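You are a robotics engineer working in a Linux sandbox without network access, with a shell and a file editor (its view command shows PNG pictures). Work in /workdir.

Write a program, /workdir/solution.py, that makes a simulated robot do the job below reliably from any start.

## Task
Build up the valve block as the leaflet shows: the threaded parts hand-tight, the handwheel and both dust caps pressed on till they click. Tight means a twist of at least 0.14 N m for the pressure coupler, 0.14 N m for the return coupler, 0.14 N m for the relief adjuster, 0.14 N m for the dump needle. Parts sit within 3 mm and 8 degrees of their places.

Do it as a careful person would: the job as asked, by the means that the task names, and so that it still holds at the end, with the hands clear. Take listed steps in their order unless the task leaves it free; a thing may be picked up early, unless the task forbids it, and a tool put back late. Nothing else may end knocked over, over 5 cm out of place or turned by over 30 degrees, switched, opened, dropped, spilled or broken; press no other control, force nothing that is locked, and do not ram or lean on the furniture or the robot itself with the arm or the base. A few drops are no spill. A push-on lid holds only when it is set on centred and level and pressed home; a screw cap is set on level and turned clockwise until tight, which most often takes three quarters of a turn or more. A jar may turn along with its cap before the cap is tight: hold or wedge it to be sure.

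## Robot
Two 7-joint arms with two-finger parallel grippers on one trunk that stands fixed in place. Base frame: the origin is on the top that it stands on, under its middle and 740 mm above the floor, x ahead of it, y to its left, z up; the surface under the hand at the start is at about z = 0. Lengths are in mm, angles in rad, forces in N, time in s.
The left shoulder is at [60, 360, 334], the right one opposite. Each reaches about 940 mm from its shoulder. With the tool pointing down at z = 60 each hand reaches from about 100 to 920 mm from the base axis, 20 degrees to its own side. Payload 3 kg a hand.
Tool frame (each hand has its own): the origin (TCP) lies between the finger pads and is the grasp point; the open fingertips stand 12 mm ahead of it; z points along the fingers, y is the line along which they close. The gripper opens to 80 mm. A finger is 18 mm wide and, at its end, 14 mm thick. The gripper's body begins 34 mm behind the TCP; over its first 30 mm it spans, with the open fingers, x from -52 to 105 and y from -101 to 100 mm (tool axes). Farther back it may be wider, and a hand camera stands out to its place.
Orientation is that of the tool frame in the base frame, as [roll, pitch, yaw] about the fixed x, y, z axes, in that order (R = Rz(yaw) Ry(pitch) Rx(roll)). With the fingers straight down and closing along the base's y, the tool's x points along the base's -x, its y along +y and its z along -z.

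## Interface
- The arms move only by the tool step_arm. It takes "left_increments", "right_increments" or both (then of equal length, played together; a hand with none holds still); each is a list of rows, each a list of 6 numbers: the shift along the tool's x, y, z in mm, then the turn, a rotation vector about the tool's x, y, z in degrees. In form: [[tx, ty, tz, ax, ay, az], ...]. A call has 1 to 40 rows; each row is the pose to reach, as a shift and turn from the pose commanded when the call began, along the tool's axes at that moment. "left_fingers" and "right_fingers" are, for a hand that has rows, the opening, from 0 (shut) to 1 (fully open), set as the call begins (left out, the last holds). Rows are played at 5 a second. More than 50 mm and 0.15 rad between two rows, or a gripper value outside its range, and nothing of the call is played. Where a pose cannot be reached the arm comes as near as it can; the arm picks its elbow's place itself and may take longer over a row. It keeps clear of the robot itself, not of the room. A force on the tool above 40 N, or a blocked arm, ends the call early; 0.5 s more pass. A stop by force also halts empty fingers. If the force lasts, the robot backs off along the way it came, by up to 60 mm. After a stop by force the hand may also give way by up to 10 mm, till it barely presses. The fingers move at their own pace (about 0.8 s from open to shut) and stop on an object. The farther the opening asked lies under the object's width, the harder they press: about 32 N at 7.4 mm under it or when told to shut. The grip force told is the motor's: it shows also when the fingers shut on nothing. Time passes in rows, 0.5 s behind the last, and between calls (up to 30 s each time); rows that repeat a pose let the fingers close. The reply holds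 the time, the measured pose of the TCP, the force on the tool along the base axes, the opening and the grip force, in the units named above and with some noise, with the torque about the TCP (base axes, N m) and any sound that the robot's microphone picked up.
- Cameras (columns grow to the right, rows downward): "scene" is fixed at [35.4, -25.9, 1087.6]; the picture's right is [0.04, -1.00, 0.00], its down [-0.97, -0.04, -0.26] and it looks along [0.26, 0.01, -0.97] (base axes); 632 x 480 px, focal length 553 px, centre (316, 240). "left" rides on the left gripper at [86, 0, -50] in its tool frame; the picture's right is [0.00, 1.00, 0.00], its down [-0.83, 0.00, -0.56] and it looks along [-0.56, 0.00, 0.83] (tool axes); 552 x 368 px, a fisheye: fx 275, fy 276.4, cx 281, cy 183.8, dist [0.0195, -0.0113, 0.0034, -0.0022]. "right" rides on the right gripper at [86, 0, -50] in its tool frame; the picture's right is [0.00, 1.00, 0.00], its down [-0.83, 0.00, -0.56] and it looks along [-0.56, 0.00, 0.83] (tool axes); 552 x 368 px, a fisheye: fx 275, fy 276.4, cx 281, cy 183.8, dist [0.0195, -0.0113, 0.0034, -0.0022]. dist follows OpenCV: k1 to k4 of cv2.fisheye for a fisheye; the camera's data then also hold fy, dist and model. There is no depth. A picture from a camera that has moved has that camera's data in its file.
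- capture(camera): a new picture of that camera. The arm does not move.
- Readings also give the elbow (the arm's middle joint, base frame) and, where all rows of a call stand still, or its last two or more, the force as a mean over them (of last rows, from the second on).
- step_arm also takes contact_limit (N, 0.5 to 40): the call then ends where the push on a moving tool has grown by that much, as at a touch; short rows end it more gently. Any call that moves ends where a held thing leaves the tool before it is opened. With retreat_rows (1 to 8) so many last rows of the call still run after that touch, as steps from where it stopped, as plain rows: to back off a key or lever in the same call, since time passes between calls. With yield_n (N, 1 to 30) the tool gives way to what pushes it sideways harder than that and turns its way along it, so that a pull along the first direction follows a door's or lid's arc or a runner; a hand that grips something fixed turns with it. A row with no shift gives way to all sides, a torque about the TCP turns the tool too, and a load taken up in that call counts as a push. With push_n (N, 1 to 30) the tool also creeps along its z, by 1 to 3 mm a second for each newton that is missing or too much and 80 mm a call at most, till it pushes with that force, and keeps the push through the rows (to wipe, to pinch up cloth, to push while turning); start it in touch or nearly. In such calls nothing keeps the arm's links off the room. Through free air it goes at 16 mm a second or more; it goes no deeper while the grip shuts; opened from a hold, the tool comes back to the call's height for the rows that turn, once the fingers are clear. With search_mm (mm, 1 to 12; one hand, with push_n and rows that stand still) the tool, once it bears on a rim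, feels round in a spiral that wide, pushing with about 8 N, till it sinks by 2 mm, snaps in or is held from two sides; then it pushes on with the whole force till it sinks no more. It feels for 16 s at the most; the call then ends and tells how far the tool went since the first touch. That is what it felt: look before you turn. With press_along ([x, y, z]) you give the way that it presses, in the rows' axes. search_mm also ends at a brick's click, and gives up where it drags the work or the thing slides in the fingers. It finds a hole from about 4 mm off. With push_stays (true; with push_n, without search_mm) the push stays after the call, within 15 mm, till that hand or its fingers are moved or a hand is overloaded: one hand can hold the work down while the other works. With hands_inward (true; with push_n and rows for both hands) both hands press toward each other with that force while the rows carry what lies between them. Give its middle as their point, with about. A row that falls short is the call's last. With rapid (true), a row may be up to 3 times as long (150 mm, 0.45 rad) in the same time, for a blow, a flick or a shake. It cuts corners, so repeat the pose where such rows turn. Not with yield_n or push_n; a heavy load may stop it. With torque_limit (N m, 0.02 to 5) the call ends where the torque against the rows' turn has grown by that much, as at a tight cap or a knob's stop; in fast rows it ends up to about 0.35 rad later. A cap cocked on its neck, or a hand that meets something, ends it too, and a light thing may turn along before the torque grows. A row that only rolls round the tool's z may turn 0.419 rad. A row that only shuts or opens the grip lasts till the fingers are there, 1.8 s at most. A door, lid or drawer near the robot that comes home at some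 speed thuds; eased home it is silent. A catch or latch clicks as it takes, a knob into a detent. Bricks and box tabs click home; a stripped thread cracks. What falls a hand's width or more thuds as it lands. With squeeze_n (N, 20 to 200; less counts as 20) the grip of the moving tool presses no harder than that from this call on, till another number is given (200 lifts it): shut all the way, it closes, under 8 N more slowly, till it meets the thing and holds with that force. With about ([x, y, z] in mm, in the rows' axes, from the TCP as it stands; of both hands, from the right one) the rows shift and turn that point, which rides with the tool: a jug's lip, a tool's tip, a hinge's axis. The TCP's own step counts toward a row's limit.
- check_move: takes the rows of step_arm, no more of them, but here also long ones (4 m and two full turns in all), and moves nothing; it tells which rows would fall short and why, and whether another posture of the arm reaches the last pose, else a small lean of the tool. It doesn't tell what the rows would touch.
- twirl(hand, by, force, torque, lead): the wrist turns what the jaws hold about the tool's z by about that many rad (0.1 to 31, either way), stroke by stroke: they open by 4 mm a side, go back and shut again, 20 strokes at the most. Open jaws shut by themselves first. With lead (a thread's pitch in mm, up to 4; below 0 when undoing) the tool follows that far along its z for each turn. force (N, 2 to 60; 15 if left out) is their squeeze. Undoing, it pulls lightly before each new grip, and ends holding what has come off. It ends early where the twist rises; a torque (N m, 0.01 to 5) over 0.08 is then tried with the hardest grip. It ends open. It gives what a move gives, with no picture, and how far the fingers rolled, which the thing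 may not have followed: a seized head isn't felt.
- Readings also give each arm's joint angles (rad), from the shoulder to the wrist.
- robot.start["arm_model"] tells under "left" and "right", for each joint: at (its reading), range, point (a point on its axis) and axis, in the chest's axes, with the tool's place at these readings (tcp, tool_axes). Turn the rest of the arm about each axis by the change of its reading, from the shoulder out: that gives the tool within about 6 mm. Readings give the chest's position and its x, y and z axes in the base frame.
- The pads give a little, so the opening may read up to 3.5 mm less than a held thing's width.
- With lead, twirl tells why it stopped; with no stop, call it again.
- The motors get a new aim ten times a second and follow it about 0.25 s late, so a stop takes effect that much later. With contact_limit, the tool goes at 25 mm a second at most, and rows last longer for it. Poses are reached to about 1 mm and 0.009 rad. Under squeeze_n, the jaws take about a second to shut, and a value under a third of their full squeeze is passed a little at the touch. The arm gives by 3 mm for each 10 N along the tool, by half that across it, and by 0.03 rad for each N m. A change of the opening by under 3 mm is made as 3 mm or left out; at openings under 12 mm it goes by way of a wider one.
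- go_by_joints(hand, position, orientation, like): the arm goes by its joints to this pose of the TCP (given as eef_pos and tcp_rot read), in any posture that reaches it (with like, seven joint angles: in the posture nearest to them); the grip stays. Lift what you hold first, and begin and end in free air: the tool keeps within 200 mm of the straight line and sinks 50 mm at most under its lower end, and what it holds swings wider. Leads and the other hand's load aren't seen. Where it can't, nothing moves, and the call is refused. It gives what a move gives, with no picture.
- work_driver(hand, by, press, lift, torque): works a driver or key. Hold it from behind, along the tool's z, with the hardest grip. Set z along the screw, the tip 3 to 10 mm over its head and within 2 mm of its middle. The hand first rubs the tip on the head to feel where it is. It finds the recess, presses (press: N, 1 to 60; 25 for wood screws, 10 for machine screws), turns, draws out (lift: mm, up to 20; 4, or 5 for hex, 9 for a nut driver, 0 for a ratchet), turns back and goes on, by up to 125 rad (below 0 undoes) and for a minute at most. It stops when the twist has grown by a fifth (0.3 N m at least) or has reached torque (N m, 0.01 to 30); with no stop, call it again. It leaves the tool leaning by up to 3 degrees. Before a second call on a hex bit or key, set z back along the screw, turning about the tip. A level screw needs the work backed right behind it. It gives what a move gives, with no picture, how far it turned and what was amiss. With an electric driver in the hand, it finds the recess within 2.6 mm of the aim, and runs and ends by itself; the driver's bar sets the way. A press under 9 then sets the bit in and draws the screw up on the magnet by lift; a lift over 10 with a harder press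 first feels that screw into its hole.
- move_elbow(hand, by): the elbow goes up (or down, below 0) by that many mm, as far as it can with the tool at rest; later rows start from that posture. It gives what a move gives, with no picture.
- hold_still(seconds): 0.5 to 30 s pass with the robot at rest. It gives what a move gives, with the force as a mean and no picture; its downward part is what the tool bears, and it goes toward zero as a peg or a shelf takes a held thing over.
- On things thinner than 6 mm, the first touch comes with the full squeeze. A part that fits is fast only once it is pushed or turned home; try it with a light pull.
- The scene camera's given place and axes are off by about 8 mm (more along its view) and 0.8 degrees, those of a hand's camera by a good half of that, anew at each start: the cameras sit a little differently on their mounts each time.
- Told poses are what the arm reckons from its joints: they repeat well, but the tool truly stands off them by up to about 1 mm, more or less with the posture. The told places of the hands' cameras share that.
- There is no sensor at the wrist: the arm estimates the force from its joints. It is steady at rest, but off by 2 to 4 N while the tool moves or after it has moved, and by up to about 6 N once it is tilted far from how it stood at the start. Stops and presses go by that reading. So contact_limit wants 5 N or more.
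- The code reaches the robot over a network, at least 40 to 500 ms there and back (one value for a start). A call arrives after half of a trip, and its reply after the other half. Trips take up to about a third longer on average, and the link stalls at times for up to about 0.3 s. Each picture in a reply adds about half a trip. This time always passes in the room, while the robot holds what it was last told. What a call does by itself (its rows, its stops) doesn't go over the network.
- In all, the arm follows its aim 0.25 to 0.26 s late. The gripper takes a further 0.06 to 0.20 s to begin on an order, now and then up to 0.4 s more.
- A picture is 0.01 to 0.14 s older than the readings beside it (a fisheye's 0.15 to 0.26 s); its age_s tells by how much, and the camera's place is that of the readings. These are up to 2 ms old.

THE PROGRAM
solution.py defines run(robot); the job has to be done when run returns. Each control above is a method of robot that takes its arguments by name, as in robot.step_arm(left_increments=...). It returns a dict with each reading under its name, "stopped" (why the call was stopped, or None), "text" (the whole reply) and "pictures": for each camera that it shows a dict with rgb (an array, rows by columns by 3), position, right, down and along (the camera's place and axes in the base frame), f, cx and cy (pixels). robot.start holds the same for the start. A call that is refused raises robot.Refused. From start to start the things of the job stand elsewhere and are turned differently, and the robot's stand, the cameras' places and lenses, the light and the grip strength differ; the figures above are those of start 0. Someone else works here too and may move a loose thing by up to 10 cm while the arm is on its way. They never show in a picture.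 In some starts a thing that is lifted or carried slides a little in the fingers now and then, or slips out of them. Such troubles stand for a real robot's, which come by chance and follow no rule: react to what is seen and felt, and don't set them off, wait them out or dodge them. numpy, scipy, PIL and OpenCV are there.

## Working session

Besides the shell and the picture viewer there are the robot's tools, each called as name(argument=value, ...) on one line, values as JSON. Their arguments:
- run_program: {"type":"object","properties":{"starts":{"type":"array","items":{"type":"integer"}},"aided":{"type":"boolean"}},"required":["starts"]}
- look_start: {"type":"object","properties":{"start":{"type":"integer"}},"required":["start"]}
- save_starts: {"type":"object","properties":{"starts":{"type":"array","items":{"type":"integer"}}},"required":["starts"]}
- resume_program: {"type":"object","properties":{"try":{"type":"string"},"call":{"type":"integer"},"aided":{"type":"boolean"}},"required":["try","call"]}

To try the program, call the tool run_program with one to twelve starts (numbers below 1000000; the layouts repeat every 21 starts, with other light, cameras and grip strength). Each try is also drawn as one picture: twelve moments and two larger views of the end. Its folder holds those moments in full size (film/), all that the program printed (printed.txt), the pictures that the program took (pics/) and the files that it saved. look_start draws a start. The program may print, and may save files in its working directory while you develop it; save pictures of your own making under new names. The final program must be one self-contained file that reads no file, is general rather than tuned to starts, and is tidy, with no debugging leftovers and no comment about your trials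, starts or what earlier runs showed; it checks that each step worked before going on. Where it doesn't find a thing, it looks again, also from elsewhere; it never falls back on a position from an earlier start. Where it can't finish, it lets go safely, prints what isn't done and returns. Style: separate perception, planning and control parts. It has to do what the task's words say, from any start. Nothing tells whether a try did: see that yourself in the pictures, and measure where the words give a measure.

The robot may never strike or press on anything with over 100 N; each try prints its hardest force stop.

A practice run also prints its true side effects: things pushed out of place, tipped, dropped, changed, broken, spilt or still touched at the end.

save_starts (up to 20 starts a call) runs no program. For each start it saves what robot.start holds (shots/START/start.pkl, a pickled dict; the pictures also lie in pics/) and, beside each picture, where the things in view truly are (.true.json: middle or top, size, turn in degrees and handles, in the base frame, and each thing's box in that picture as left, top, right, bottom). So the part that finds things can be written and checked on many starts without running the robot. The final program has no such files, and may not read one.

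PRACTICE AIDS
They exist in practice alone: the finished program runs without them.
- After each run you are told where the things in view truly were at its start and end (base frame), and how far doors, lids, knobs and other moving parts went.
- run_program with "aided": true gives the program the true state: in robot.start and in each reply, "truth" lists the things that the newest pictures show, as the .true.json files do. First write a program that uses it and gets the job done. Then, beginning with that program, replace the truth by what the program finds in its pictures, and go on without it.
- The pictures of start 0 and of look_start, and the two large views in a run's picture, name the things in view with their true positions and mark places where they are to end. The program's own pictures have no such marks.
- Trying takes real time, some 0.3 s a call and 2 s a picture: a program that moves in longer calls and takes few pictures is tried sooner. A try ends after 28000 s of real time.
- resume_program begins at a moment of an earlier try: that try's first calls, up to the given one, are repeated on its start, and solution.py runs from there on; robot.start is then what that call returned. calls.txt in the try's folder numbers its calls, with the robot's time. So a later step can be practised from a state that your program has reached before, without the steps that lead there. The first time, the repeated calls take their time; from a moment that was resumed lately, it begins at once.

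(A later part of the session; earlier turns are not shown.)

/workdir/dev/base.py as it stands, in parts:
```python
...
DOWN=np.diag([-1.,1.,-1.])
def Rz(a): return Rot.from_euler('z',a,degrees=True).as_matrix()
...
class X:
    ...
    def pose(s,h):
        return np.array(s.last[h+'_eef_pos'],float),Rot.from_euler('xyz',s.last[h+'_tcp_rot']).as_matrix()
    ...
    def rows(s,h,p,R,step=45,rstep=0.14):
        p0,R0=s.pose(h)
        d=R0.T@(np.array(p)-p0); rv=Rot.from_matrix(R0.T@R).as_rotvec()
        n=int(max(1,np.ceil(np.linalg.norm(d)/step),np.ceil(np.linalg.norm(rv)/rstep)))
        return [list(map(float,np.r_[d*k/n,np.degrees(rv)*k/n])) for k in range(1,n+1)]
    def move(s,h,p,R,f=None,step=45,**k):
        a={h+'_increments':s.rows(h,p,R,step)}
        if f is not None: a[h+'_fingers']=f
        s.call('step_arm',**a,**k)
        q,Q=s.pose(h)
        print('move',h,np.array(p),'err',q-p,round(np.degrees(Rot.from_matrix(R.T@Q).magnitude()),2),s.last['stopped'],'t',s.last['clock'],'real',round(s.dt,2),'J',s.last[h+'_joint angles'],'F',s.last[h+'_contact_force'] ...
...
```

```bash
cd /workdir; ls runs/004_start0 runs/004_start0/*; cat runs/004_start0/calls.txt | head -8; python3 - <<'E'
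import pickle,cv2,numpy as np
S=pickle.load(open('runs/004_start0/shots.pkl','rb'))
ims=[cv2.resize(s['rgb'][::-1,::-1,::-1],None,fx=1.75,fy=1.75,interpolation=cv2.INTER_CUBIC) for s in S[:-1]]
cv2.imwrite('v/a.png',np.vstack([np.hstack(ims[1:3]),np.hstack(ims[3:5])]))
cv2.imwrite('v/b.png',np.vstack([np.hstack(ims[5:7]),np.hstack(ims[7:9])]))
cv2.imwrite('v/c.png',np.vstack([np.hstack(ims[9:11]),np.hstack(ims[11:13])]))
np.set_printoptions(precision=4,suppress=True)
for s in S[:-1]:
    print(s['R'].T@(s['position']-s['p']), s['R'].T@s['along'],s['R'].T@s['right'])
E
```

```text
runs/004_start0/calls.txt
runs/004_start0/film.png
runs/004_start0/printed.txt
runs/004_start0/shots.pkl
runs/004_start0/solution.py

runs/004_start0:
calls.txt
film
film.png
pics
printed.txt
shots.pkl
solution.py

runs/004_start0/film:
00_0s.png
01_5s.png
02_5s.png
03_11s.png
04_11s.png
05_17s.png
06_17s.png
07_23s.png
08_23s.png
09_25s.png
10_25s.png
11_25s.png

runs/004_start0/pics:
000_left.json
000_left.png
000_right.json
000_right.png
000_scene.json
000_scene.png
005_right.json
005_right.png
006_right.json
006_right.png
008_right.json
008_right.png
010_right.json
010_right.png
012_right.json
012_right.png
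015_right.json
015_right.png
017_right.json
017_right.png
019_right.json
019_right.png
021_right.json
021_right.png
024_right.json
024_right.png
026_right.json
026_right.png
028_right.json
028_right.png
031_right.json
031_right.png
033_left.json
033_left.png
034_scene.json
034_scene.png
1 1.9 s step_arm
2 3.7 s step_arm
3 5.0 s step_arm
4 5.1 s capture
5 5.2 s capture
6 6.6 s step_arm
7 6.6 s capture
8 8.1 s step_arm
[ 85.524    0.3271 -51.0982] [-0.5618  0.0018  0.8272] [ 0.0006  1.     -0.0018]
[ 85.6426   0.2109 -50.9328] [-0.5617  0.0003  0.8273] [-0.001   1.0001 -0.001 ]
[ 85.5881   0.1182 -50.9109] [-0.562  -0.0013  0.827 ] [-0.0009  1.      0.0009]
[ 85.6831   0.037  -50.9531] [-0.5614  0.0018  0.8275] [ 0.001   1.     -0.0014]
[ 85.4267   0.2065 -50.8349] [-0.5617  0.0002  0.8274] [-0.0002  1.     -0.0003]
[ 85.4424  -0.0213 -51.3003] [-0.5618 -0.0001  0.8273] [-0.0004  1.     -0.0003]
[ 85.8019  -0.4895 -50.6981] [-0.5606  0.0011  0.8281] [-0.0006  1.     -0.0017]
[ 85.9188   0.1079 -51.1183] [-0.5615  0.001   0.8276] [ 0.0004  1.     -0.0008]
[ 86.0972   1.0223 -50.9674] [-0.5609  0.0001  0.8278] [0.0011 1.     0.0007]
[ 86.0041   0.0698 -50.7566] [-0.5627 -0.0019  0.8266] [-0.0009  1.      0.0017]
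[ 85.5023  -0.3033 -51.1284] [-0.5626 -0.0002  0.8267] [-0.0013  1.     -0.0007]
[ 86.0007   0.2029 -51.0751] [-0.5616  0.0022  0.8274] [ 0.0003  1.     -0.0026]
[ 87.4017   0.0325 -50.7253] [-0.5625 -0.0006  0.8269] [-0.0025  1.     -0.0009]
```

View /workdir/v/a.png

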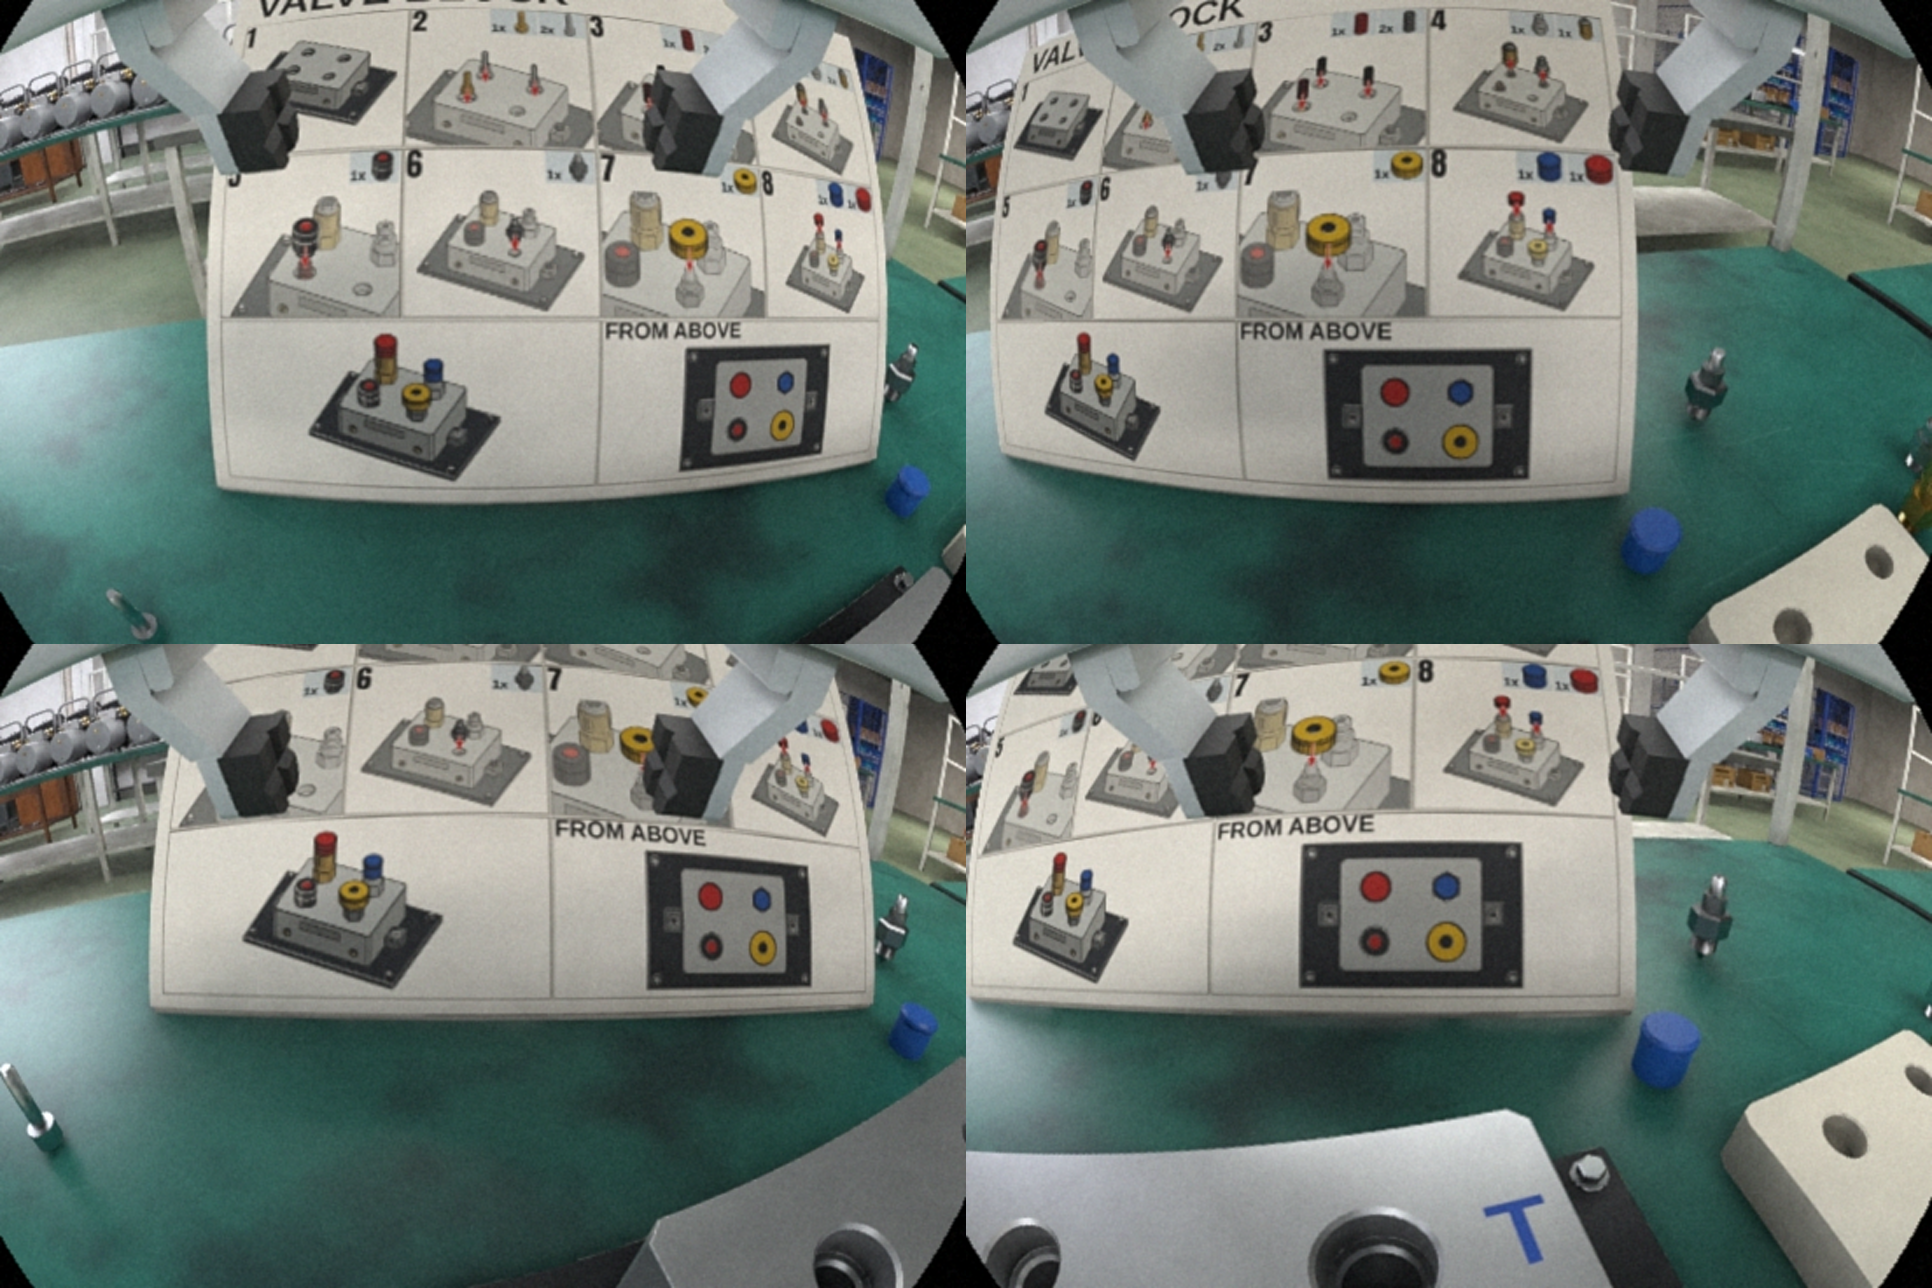

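View /workdir/v/b.png

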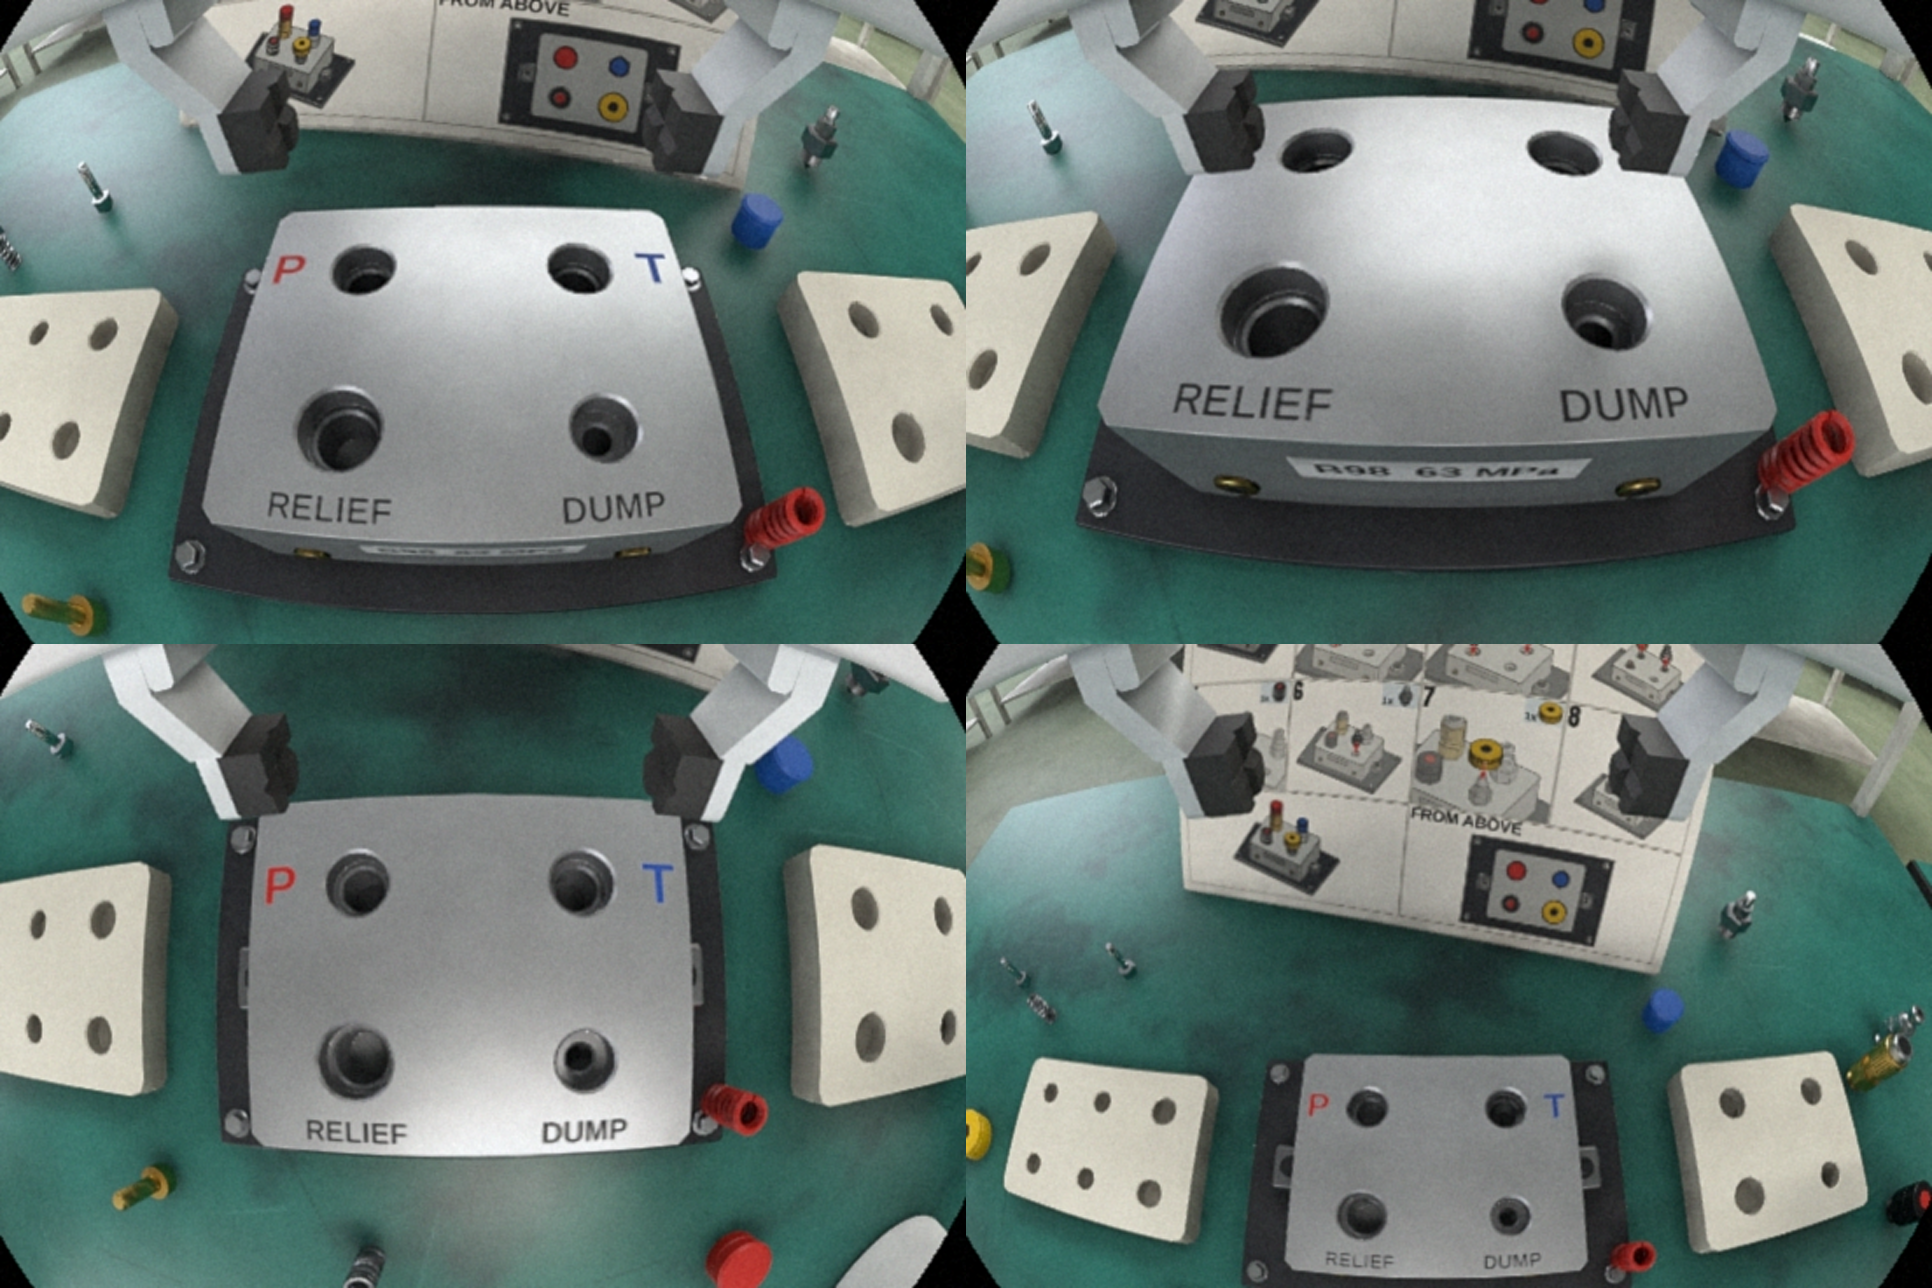

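View /workdir/v/c.png

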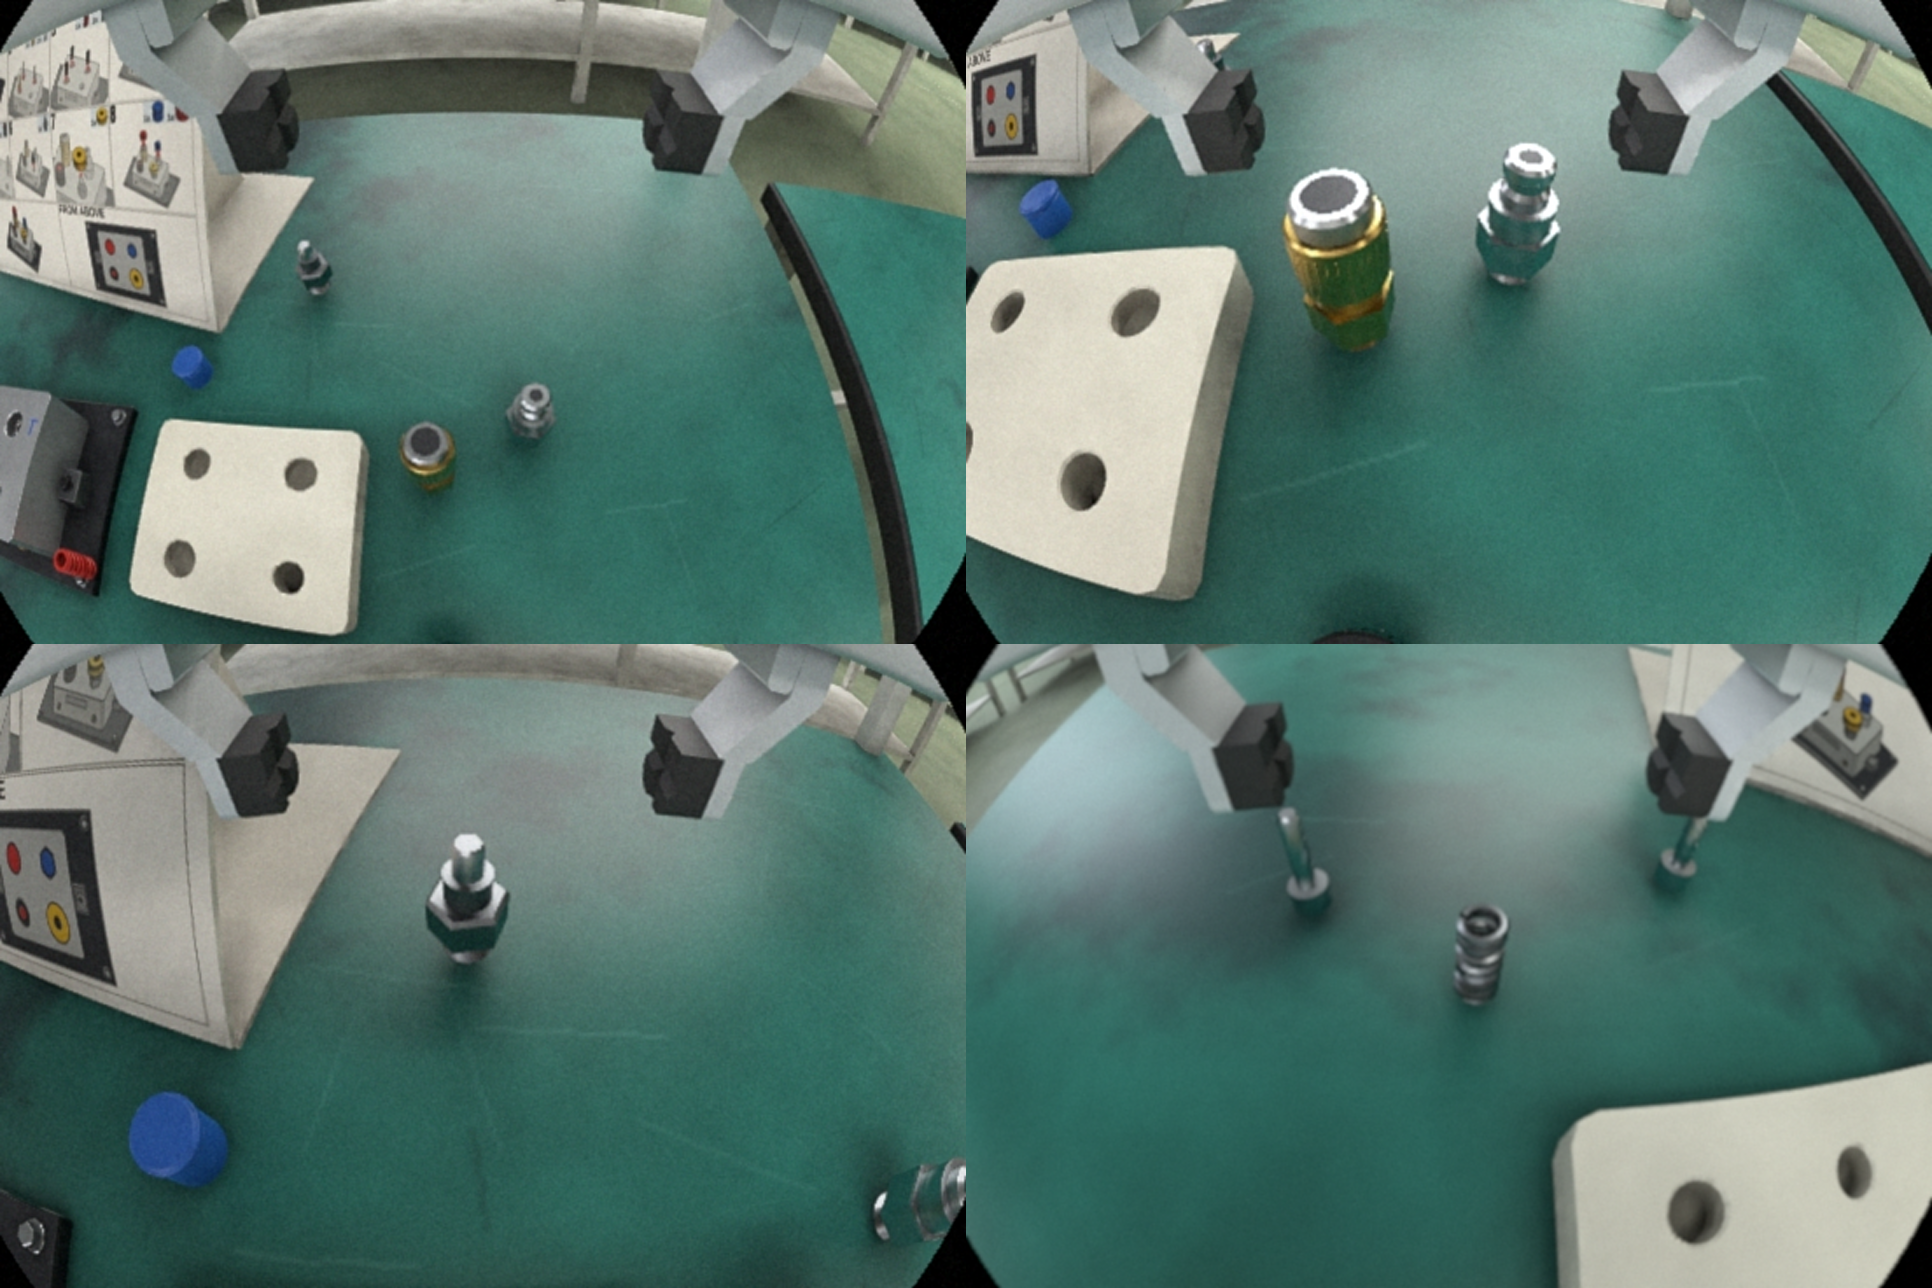

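View /workdir/runs/004_start0/film.png

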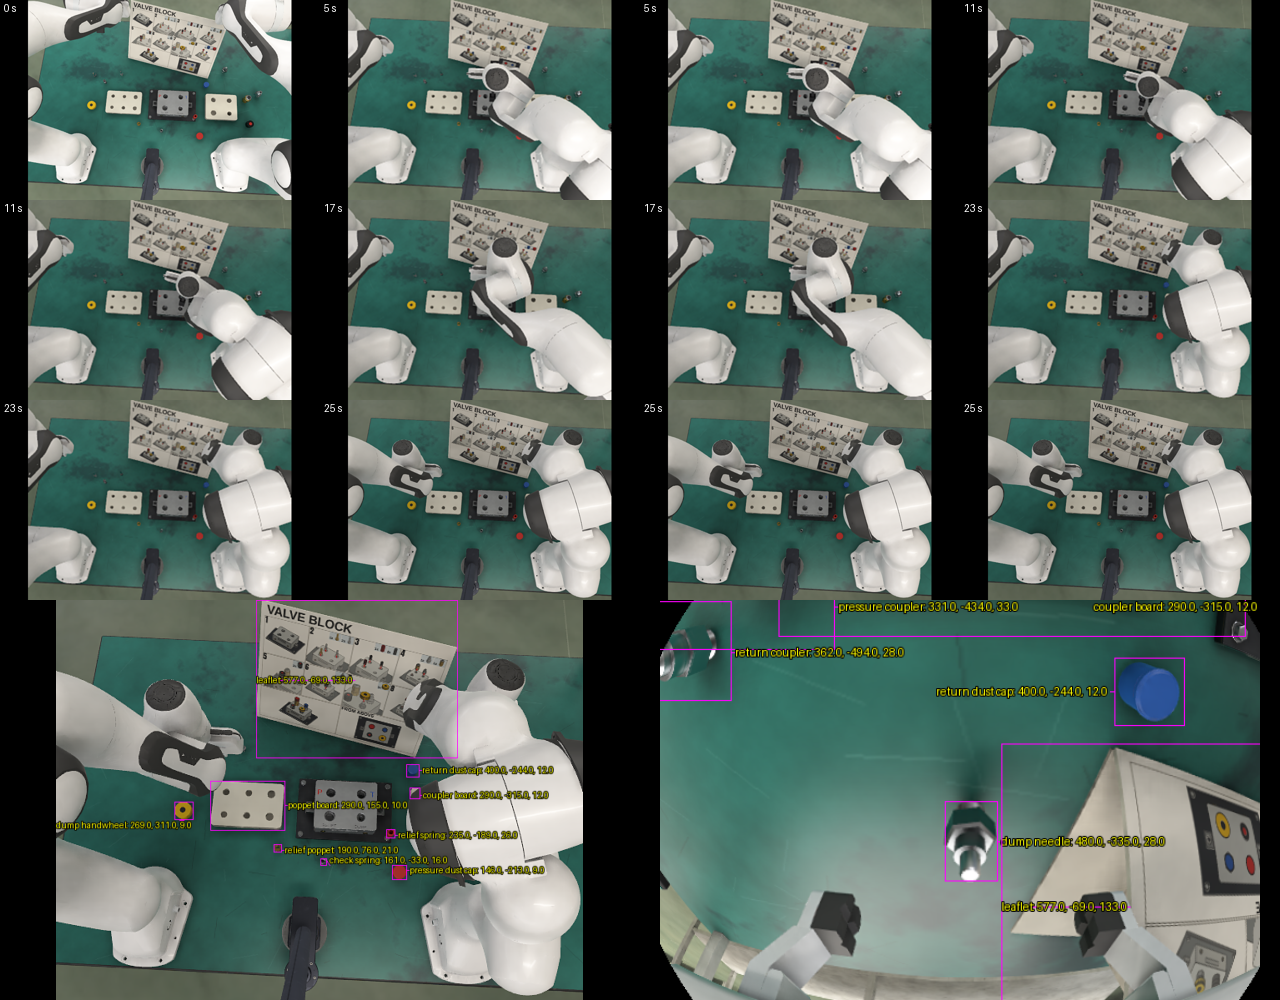

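```bash
cd /workdir; python3 - <<'E'
import pickle,cv2,numpy as np
S=pickle.load(open('runs/004_start0/shots.pkl','rb'))
a=np.mean([s['rgb'].astype(float) for s in S[:12]],0)[::-1,::-1,::-1]
a=(255*(a/255)**0.6).astype('uint8')
cv2.imwrite('v/a.png',cv2.resize(a[0:120,50:490],None,fx=4,fy=4,interpolation=cv2.INTER_CUBIC))
E
```

```text
(no output)
```

View /workdir/v/a.png

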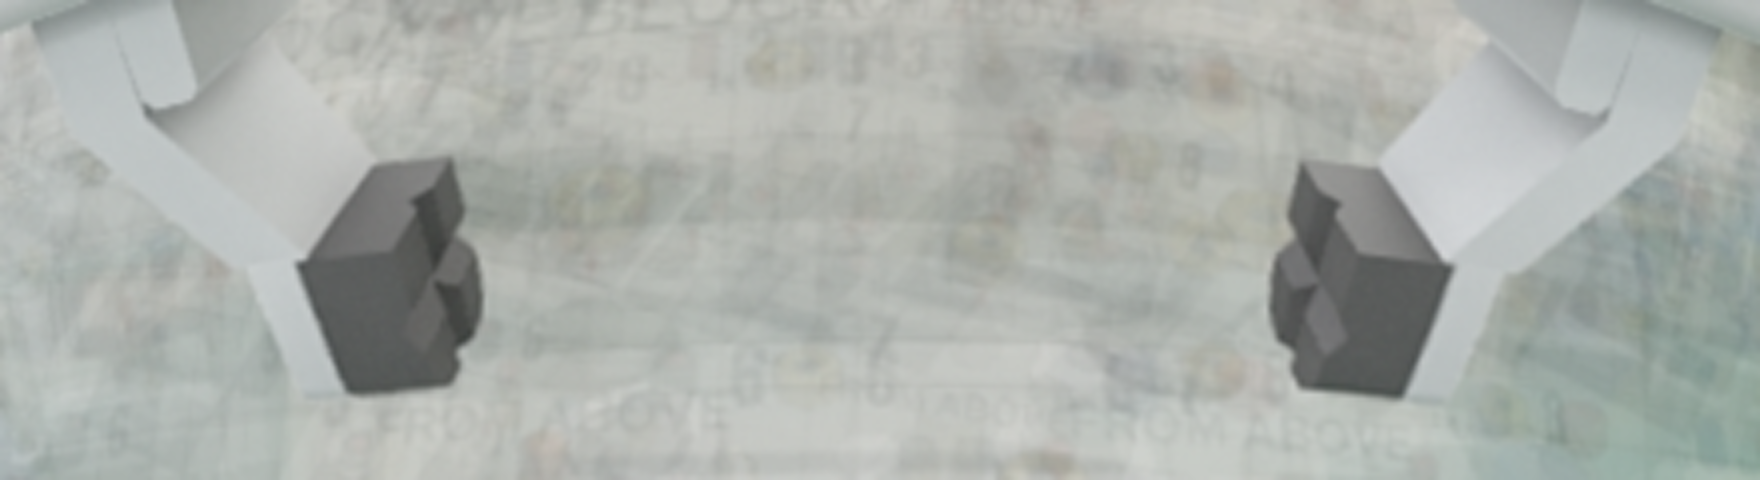

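```bash
cd /workdir; cat > dev/cam.py <<'E'
import numpy as np, cv2
from scipy.spatial.transform import Rotation as Rot
class View:
    def __init__(s,pic,corr=None):
        s.pic=pic; s.rgb=pic['rgb']
        R=np.array([pic['right'],pic['down'],pic['along']],float).T
        u,_,vt=np.linalg.svd(R); s.R0=u@vt; s.p0=np.array(pic['position'],float)
        s.f=np.array([pic['f'],pic.get('fy',pic['f'])]); s.c=np.array([pic['cx'],pic['cy']])
        s.k=np.array(pic['dist']) if pic.get('model')=='fisheye' else None
        s.set(np.zeros(6) if corr is None else corr)
    def set(s,c):
        s.p=s.p0+s.R0@c[:3]; s.R=s.R0@Rot.from_rotvec(c[3:6]).as_matrix()
    def project(s,P):
        q=(np.asarray(P,float)-s.p)@s.R
        if s.k is None: return q[...,:2]/np.maximum(q[...,2:],1e-3)*s.f+s.c
        r=np.maximum(np.hypot(q[...,0],q[...,1]),1e-9); t=np.arctan2(r,q[...,2]); t2=t*t
        d=t*(1+t2*(s.k[0]+t2*(s.k[1]+t2*(s.k[2]+t2*s.k[3]))))
        d=np.where(t>1.45,t*3,d)
        return q[...,:2]*(d/r)[...,None]*s.f+s.c
    def rays(s,uv):
        m=(np.asarray(uv,float)-s.c)/s.f
        if s.k is None: q=np.concatenate([m,np.ones_like(m[...,:1])],-1); q/=np.linalg.norm(q,axis=-1,keepdims=True)
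        else:
            d=np.maximum(np.linalg.norm(m,axis=-1),1e-9); t=d.copy()
            for _ in range(6):
                t2=t*t; t=d/(1+t2*(s.k[0]+t2*(s.k[1]+t2*(s.k[2]+t2*s.k[3]))))
            q=np.concatenate([m*(np.sin(t)/d)[...,None],np.cos(t)[...,None]],-1)
        return q@s.R.T
    def hit(s,uv,z):
        r=s.rays(uv); return s.p+r*((z-s.p[2])/r[...,2])[...,None]
    def warp(s,o,a,b,w,h,img=None):
        i,j=np.meshgrid(np.arange(w),np.arange(h))
        uv=s.project(np.array(o)+i[...,None]*np.array(a)+j[...,None]*np.array(b)).astype('f4')
        return cv2.remap(s.rgb if img is None else img,uv[...,0],uv[...,1],cv2.INTER_CUBIC)
E
python3 - <<'E'
import sys; sys.path.insert(0,'dev')
from cam import *
import pickle
from scipy.optimize import least_squares
S=pickle.load(open('runs/004_start0/shots.pkl','rb'))
V=[View(s) for s in S]
def px(x,y,ox,oy): return np.array([551-((x-ox+.5)/1.75-.5),367-((y-oy+.5)/1.75-.5)])
obs={'P':[(5,px(363,269,0,0)),(6,px(1317,151,966,0)),(7,px(358,883,0,644)),(8,px(1367,1106,966,644))],
'T':[(5,px(580,268,0,0)),(6,px(1565,153,966,0)),(7,px(582,882,0,644)),(8,px(1506,1106,966,644))],
'R':[(5,px(340,429,0,0)),(6,px(1274,310,966,0)),(7,px(356,1061,0,644)),(8,px(1361,1215,966,644))],
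'D':[(5,px(605,428,0,0)),(6,px(1607,313,966,0)),(7,px(585,1060,0,644)),(8,px(1511,1216,966,644))]}
for k,o in obs.items():
    r=least_squares(lambda P:np.concatenate([V[i].project(P)-u for i,u in o]),[290,-80,50]); print(k,r.x,r.fun.round(1))
E
```

```text
P [319.16661343 -43.21964706  59.37771263] [-0.7 -1.2  1.7  0.6 -0.1  0.7 -1.7 -0. ]
T [ 318.73499678 -115.63235789   59.57237449] [ 0.5 -1.2  1.4  0.8 -1.   0.4 -1.7 -0.5]
R [262.75776936 -43.16302655  58.46524487] [-0.6 -0.9  1.8  0.2 -0.6  0.8 -1.9  0.4]
D [ 262.15897691 -115.69928162   59.22285378] [ 0.5 -1.1  1.5  0.8 -1.5 -0.3 -1.8  0.2]
```

```bash
cd /workdir; cat > dev/kin.py <<'E'
class Chain:
    def __init__(s,m,chest):
        s.q0=np.array(m['at']); s.lo,s.hi=np.array(m['range']).T
        s.pt=np.array(m['point'])+chest; ax=np.array(m['axis']); s.ax=ax/np.linalg.norm(ax,axis=1,keepdims=True)
        s.tcp=np.array(m['tcp'])+chest
        u,_,vt=np.linalg.svd(np.array(m['tool_axes']).T); s.Rt=u@vt
        s.K=np.array([np.cross(np.eye(3),a) for a in s.ax]); s.K2=s.K@s.K
    def fk(s,q):
        q=np.atleast_2d(q); n=len(q); d=q-s.q0
        R=np.broadcast_to(np.eye(3),(n,3,3)); t=np.zeros((n,3)); P=np.empty((n,7,3)); A=np.empty((n,7,3))
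        for j in range(7):
            P[:,j]=R@s.pt[j]+t; A[:,j]=R@s.ax[j]
            R=R@(np.eye(3)+np.sin(d[:,j,None,None])*s.K[j]+(1-np.cos(d[:,j,None,None]))*s.K2[j])
            t=P[:,j]-R@s.pt[j]
        return R@s.tcp+t,R@s.Rt,P,A
    def ik(s,p,R,q,iters=60,margin=0.03):
        q=np.array(q,float); lo,hi=s.lo+margin,s.hi-margin
        for it in range(iters):
            tp,tR,P,A=s.fk(q)
            e=np.c_[(p-tp)/300,Rot.from_matrix(R@tR.transpose(0,2,1)).as_rotvec()]
            J=np.concatenate([np.cross(A,tp[:,None]-P)/300,A],2).transpose(0,2,1)
            near=np.minimum(q-lo,hi-q); g=np.where(q-lo<hi-q,1,-1)*np.clip(0.5-near,0,None)*0.3*(it<iters-8)
            free=np.ones_like(q)
            for _ in range(2):
                Jf=J*free[:,None]; gf=g*free
                dq=gf+(Jf.transpose(0,2,1)@np.linalg.solve(Jf@Jf.transpose(0,2,1)+1e-3*np.eye(6),e[...,None]-Jf@gf[...,None]))[...,0]
                free=free*~(((q<=lo)&(dq<0))|((q>=hi)&(dq>0)))
            q=np.clip(q+dq*np.minimum(1,0.4/(np.abs(dq).max(1,keepdims=True)+1e-9)),lo,hi)
        return q,np.linalg.norm(e,axis=1)*300
E
cat > t1.py <<'E'
exec(open('dev/base.py').read()); exec(open('dev/kin.py').read())
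import json
d=pickle.load(open('shots/0/start.pkl','rb'))
C={h:Chain(d['arm_model'][h],np.array(d['chest position'])) for h in('left','right')}
print(C['right'].fk([0.279, -0.56, 0.4, 2.489, 0.22, 1.187, 0.539])[:2])
print(C['right'].fk([-1.265, -0.353, 1.204, 3.03, 0.941, 0.4, -0.986])[:2])
rng=np.random.default_rng(0)
c=C['right']
for r in (130,150,175,200,230,260,300,700,750,800):
  for z in (15,120):
    q0=rng.uniform(c.lo,c.hi,(300,7)); q0[:,3]=2.5
    t=time.time();q,e=c.ik(np.array([60+r,-360,z]),DOWN,q0)
    ok=e<0.5
    if ok.any():
        m=np.minimum(q-c.lo,c.hi-q).min(1); m[~ok]=-1; b=m.argmax()
        print(r,z,ok.sum(),q[b],m[b].round(2),c.fk(q[b])[2][0,[3,5]].round(0).ravel(),round(time.time()-t,2))
    else: print(r,z,'none',e.min())
L={}
for s in range(40):
    for cam in('scene','left','right'):
        for x in json.load(open(f'shots/{s}/pics/000_{cam}.true.json'))['things']:
            D=L.setdefault(s%21,[])
            if not any(y['name']==x['name'] and np.linalg.norm(np.subtract(y['centre'],x['centre']))<5 for y in D): D.append(x)
pickle.dump(L,open('layouts.pkl','wb'))
for l in L:
    for x in L[l]:
        if 'board' in x['name'] or x['name']=='leaflet': continue
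        p=np.array(x['centre'][:2]); dl=np.linalg.norm(p-[60,360]); dr=np.linalg.norm(p-[60,-360])
        if min(dl,dr)<185 or np.linalg.norm(p)<130: print(l,x['name'],p,int(dl),int(dr),int(np.linalg.norm(p)),end=' | ')
E
python3 t1.py
```

```text
(array([[ 349.71, -100.39,  364.91]]), array([[[-1.  , -0.  ,  0.  ],
        [-0.  ,  1.  , -0.01],
        [-0.  , -0.01, -1.  ]]]))
(array([[ 319.72, -462.14,  100.24]]), array([[[-1.  , -0.  , -0.  ],
        [-0.  ,  1.  , -0.01],
        [ 0.  , -0.01, -1.  ]]]))
130 15 88 [ 0.77  0.3  -0.32  3.01  2.58  0.18 -2.14] 0.03 [ 200. -262.  612.  237. -286.  222.] 0.09
130 120 none 8.319009252505573
150 15 151 [ 0.62  0.3  -0.24  2.95  2.55  0.13 -2.17] 0.08 [ 211. -277.  612.  259. -287.  222.] 0.09
150 120 56 [-0.69 -0.21  0.54  2.98 -2.83 -0.36 -3.59] 0.03 [  89. -329.  658.  289. -398.  327.] 0.09
175 15 185 [ 0.49  0.31 -0.15  2.89  2.48  0.08 -2.13] 0.14 [ 220. -289.  610.  282. -285.  222.] 0.09
175 120 70 [-1.89  0.28  2.14  2.94  2.53 -0.42 -2.31] 0.09 [ 112. -425.  650.  294. -295.  327.] 0.09
200 15 185 [ 0.33  0.33 -0.03  2.83  2.42  0.02 -2.12] 0.21 [ 231. -304.  607.  306. -285.  222.] 0.09
200 120 70 [-1.67  0.27  1.9   2.87  2.5  -0.44 -2.31] 0.13 [ 132. -428.  645.  319. -295.  327.] 0.09
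230 15 191 [ 0.13  0.36  0.13  2.74  2.39 -0.06 -2.15] 0.3 [ 245. -326.  601.  338. -286.  222.] 0.09
230 120 59 [ 1.71 -0.28 -1.51  2.77  2.49 -0.47 -2.34] 0.1 [ 153. -430.  639.  351. -296.  327.] 0.09
260 15 189 [-0.05  0.4   0.26  2.65  2.37 -0.14 -2.18] 0.39 [ 258. -348.  593.  370. -288.  222.] 0.09
260 120 46 [ 1.93 -0.3  -1.74  2.67  2.49 -0.5  -2.37] 0.07 [ 174. -432.  632.  383. -299.  327.] 0.09
300 15 204 [-0.21  0.48  0.39  2.52  2.36 -0.25 -2.24] 0.33 [ 275. -374.  580.  415. -291.  222.] 0.09
300 120 189 [-1.15 -1.25  1.55  2.91  1.47  1.27 -0.9 ] 0.13 [  12.  -53.  435.  305. -291.  327.] 0.09
700 15 147 [-0.    0.91  0.    1.52 -0.    0.7   0.  ] 0.81 [ 361. -360.  461.  672. -360.  222.] 0.09
700 120 152 [-0.    0.71  0.    1.58 -0.    0.85  0.  ] 1.01 [ 329. -361.  519.  672. -360.  327.] 0.09
750 15 156 [ 0.    1.08 -0.01  1.21  0.01  0.86 -0.  ] 0.65 [ 378. -359.  411.  722. -360.  222.] 0.09
750 120 154 [-0.01  0.88  0.01  1.27 -0.01  0.98  0.  ] 0.85 [ 357. -361.  471.  722. -360.  327.] 0.09
800 15 none 1.108331485664633
800 120 174 [-0.    1.17  0.    0.76 -0.    1.22  0.  ] 0.56 [ 383. -360.  382.  772. -360.  327.] 0.09
0 relief adjuster [ 212. -446.] 820 174 493 | 0 pressure dust cap [ 146. -213.] 579 170 258 | 1 relief poppet [107. -31.] 393 332 111 | 1 pressure dust cap [ 75. -95.] 455 265 121 | 1 return dust cap [ 176. -231.] 602 173 290 | 2 return coupler [ 228. -323.] 703 172 395 | 2 dump needle [108. -59.] 421 304 123 | 3 pressure coupler [ 150. -224.] 590 163 269 | 3 return coupler [ 192. -439.] 809 153 479 | 4 check spring [ 99. -42.] 403 320 107 | 4 relief poppet [  93. -201.] 561 162 221 | 4 dump handwheel [94. 61.] 300 422 112 | 5 relief spring [198. 366.] 138 738 416 | 6 dump needle [ 111. -199.] 561 168 227 | 6 dump handwheel [ 84.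 178.] 183 538 196 | 6 check spring [187. 425.] 142 795 464 | 6 return dust cap [ 159. -421.] 787 116 450 | 7 pressure coupler [ 148. -210.] 576 173 256 | 7 relief adjuster [ 169. -287.] 656 131 333 | 7 dump handwheel [ 40. 187.] 174 547 191 | 8 check spring [194. 298.] 147 671 355 | 8 relief poppet [115. 219.] 151 581 247 | 9 check poppet [ 60. -81.] 441 279 100 | 9 pressure coupler [ 126. -234.] 597 142 265 | 10 check poppet [77. 35.] 325 395 84 | 11 relief spring [176. 242.] 165 613 299 | 11 dump needle [ 243. -348.] 731 183 424 | 11 pressure dust cap [ 57. -85.] 445 275 102 | 12 check spring [185. 229.] 181 602 294 | 12 relief spring [ 75. -57.] 417 303 94 | 13 check poppet [ 135. -211.] 575 166 250 | 13 relief spring [106.  36.] 327 398 111 | 13 pressure dust cap [  16. -504.] 865 150 504 | 13 return dust cap [ 126. -464.] 826 123 480 | 13 dump handwheel [ 21. -98.] 459 264 100 | 14 return coupler [ 168. -284.] 652 132 329 | 14 return dust cap [ 134. -496.] 859 154 513 | 15 pressure dust cap [ 174. -280.] 650 139 329 | 16 dump needle [ 174. -271.] 641 144 322 | 16 pressure dust cap [ 184. -352.] 722 124 397 | 16 return dust cap [ 200. -435.] 807 158 478 | 17 check spring [176. 256.] 155 626 310 | 17 relief spring [193. 295.] 148 668 352 | 17 dump needle [  96. -193.] 554 170 215 | 17 dump handwheel [ 95. -26.] 387 335 98 | 18 check spring [132. 214.] 162 578 251 | 18 relief adjuster [ 207. -369.] 743 147 423 | 18 pressure dust cap [ 124. -187.] 550 184 224 | 19 pressure dust cap [ 181. -247.] 618 165 306 | 20 check poppet [187. 448.] 154 817 485 | 20 check spring [ 43. 190.] 170 550 194 | 20 return dust cap [88.  3.] 358 364 88 | 
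```

```bash
cd /workdir; cat > dev/e2.py <<'E'
def run(robot):
    x=X(robot)
    def chk(h,p,R):
        p0,R0=x.pose(h); rows=[]
        for q in (np.array(p)+[0,0,200],np.array(p)+[0,0,80],np.array(p)):
            rows.append(list(map(float,np.r_[R0.T@(q-p0),Rot.from_matrix(R0.T@R).as_rotvec(degrees=True)])))
        t=time.time()
        r=robot.check_move(**{h+'_increments':rows})
        print(h,p,Rot.from_matrix(R@DOWN.T).as_euler('xyz',degrees=True).round(0),round(time.time()-t,1),{k:v for k,v in r.items() if k not in('truth','text','pictures')})
        return r
    r=chk('right',[300,-80,100],DOWN); print(r['text'])
    for yaw in (-90,-45,0,45,90,135): chk('right',[159,-421,14],Rz(yaw)@DOWN)
    for yaw in (-90,0,90): chk('right',[212,-446,25],Rz(yaw)@DOWN)
    for yaw in (-90,0,90): chk('right',[88,3,14],Rz(yaw)@DOWN)
    for yaw in (-90,0,90): chk('right',[21,-98,14],Rz(yaw)@DOWN)
    for yaw in (-90,0,90): chk('right',[16,-504,14],Rz(yaw)@DOWN)
    x.move('right',[450,-650,350],DOWN)
    for yaw in (-90,-45,0,45): chk('left',[159,-421,14],Rz(yaw)@DOWN)
    for yaw in (-90,0): chk('left',[146,-213,14],Rz(yaw)@DOWN)
E
cat dev/base.py dev/e2.py > solution.py
```

```text
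(no output)
```

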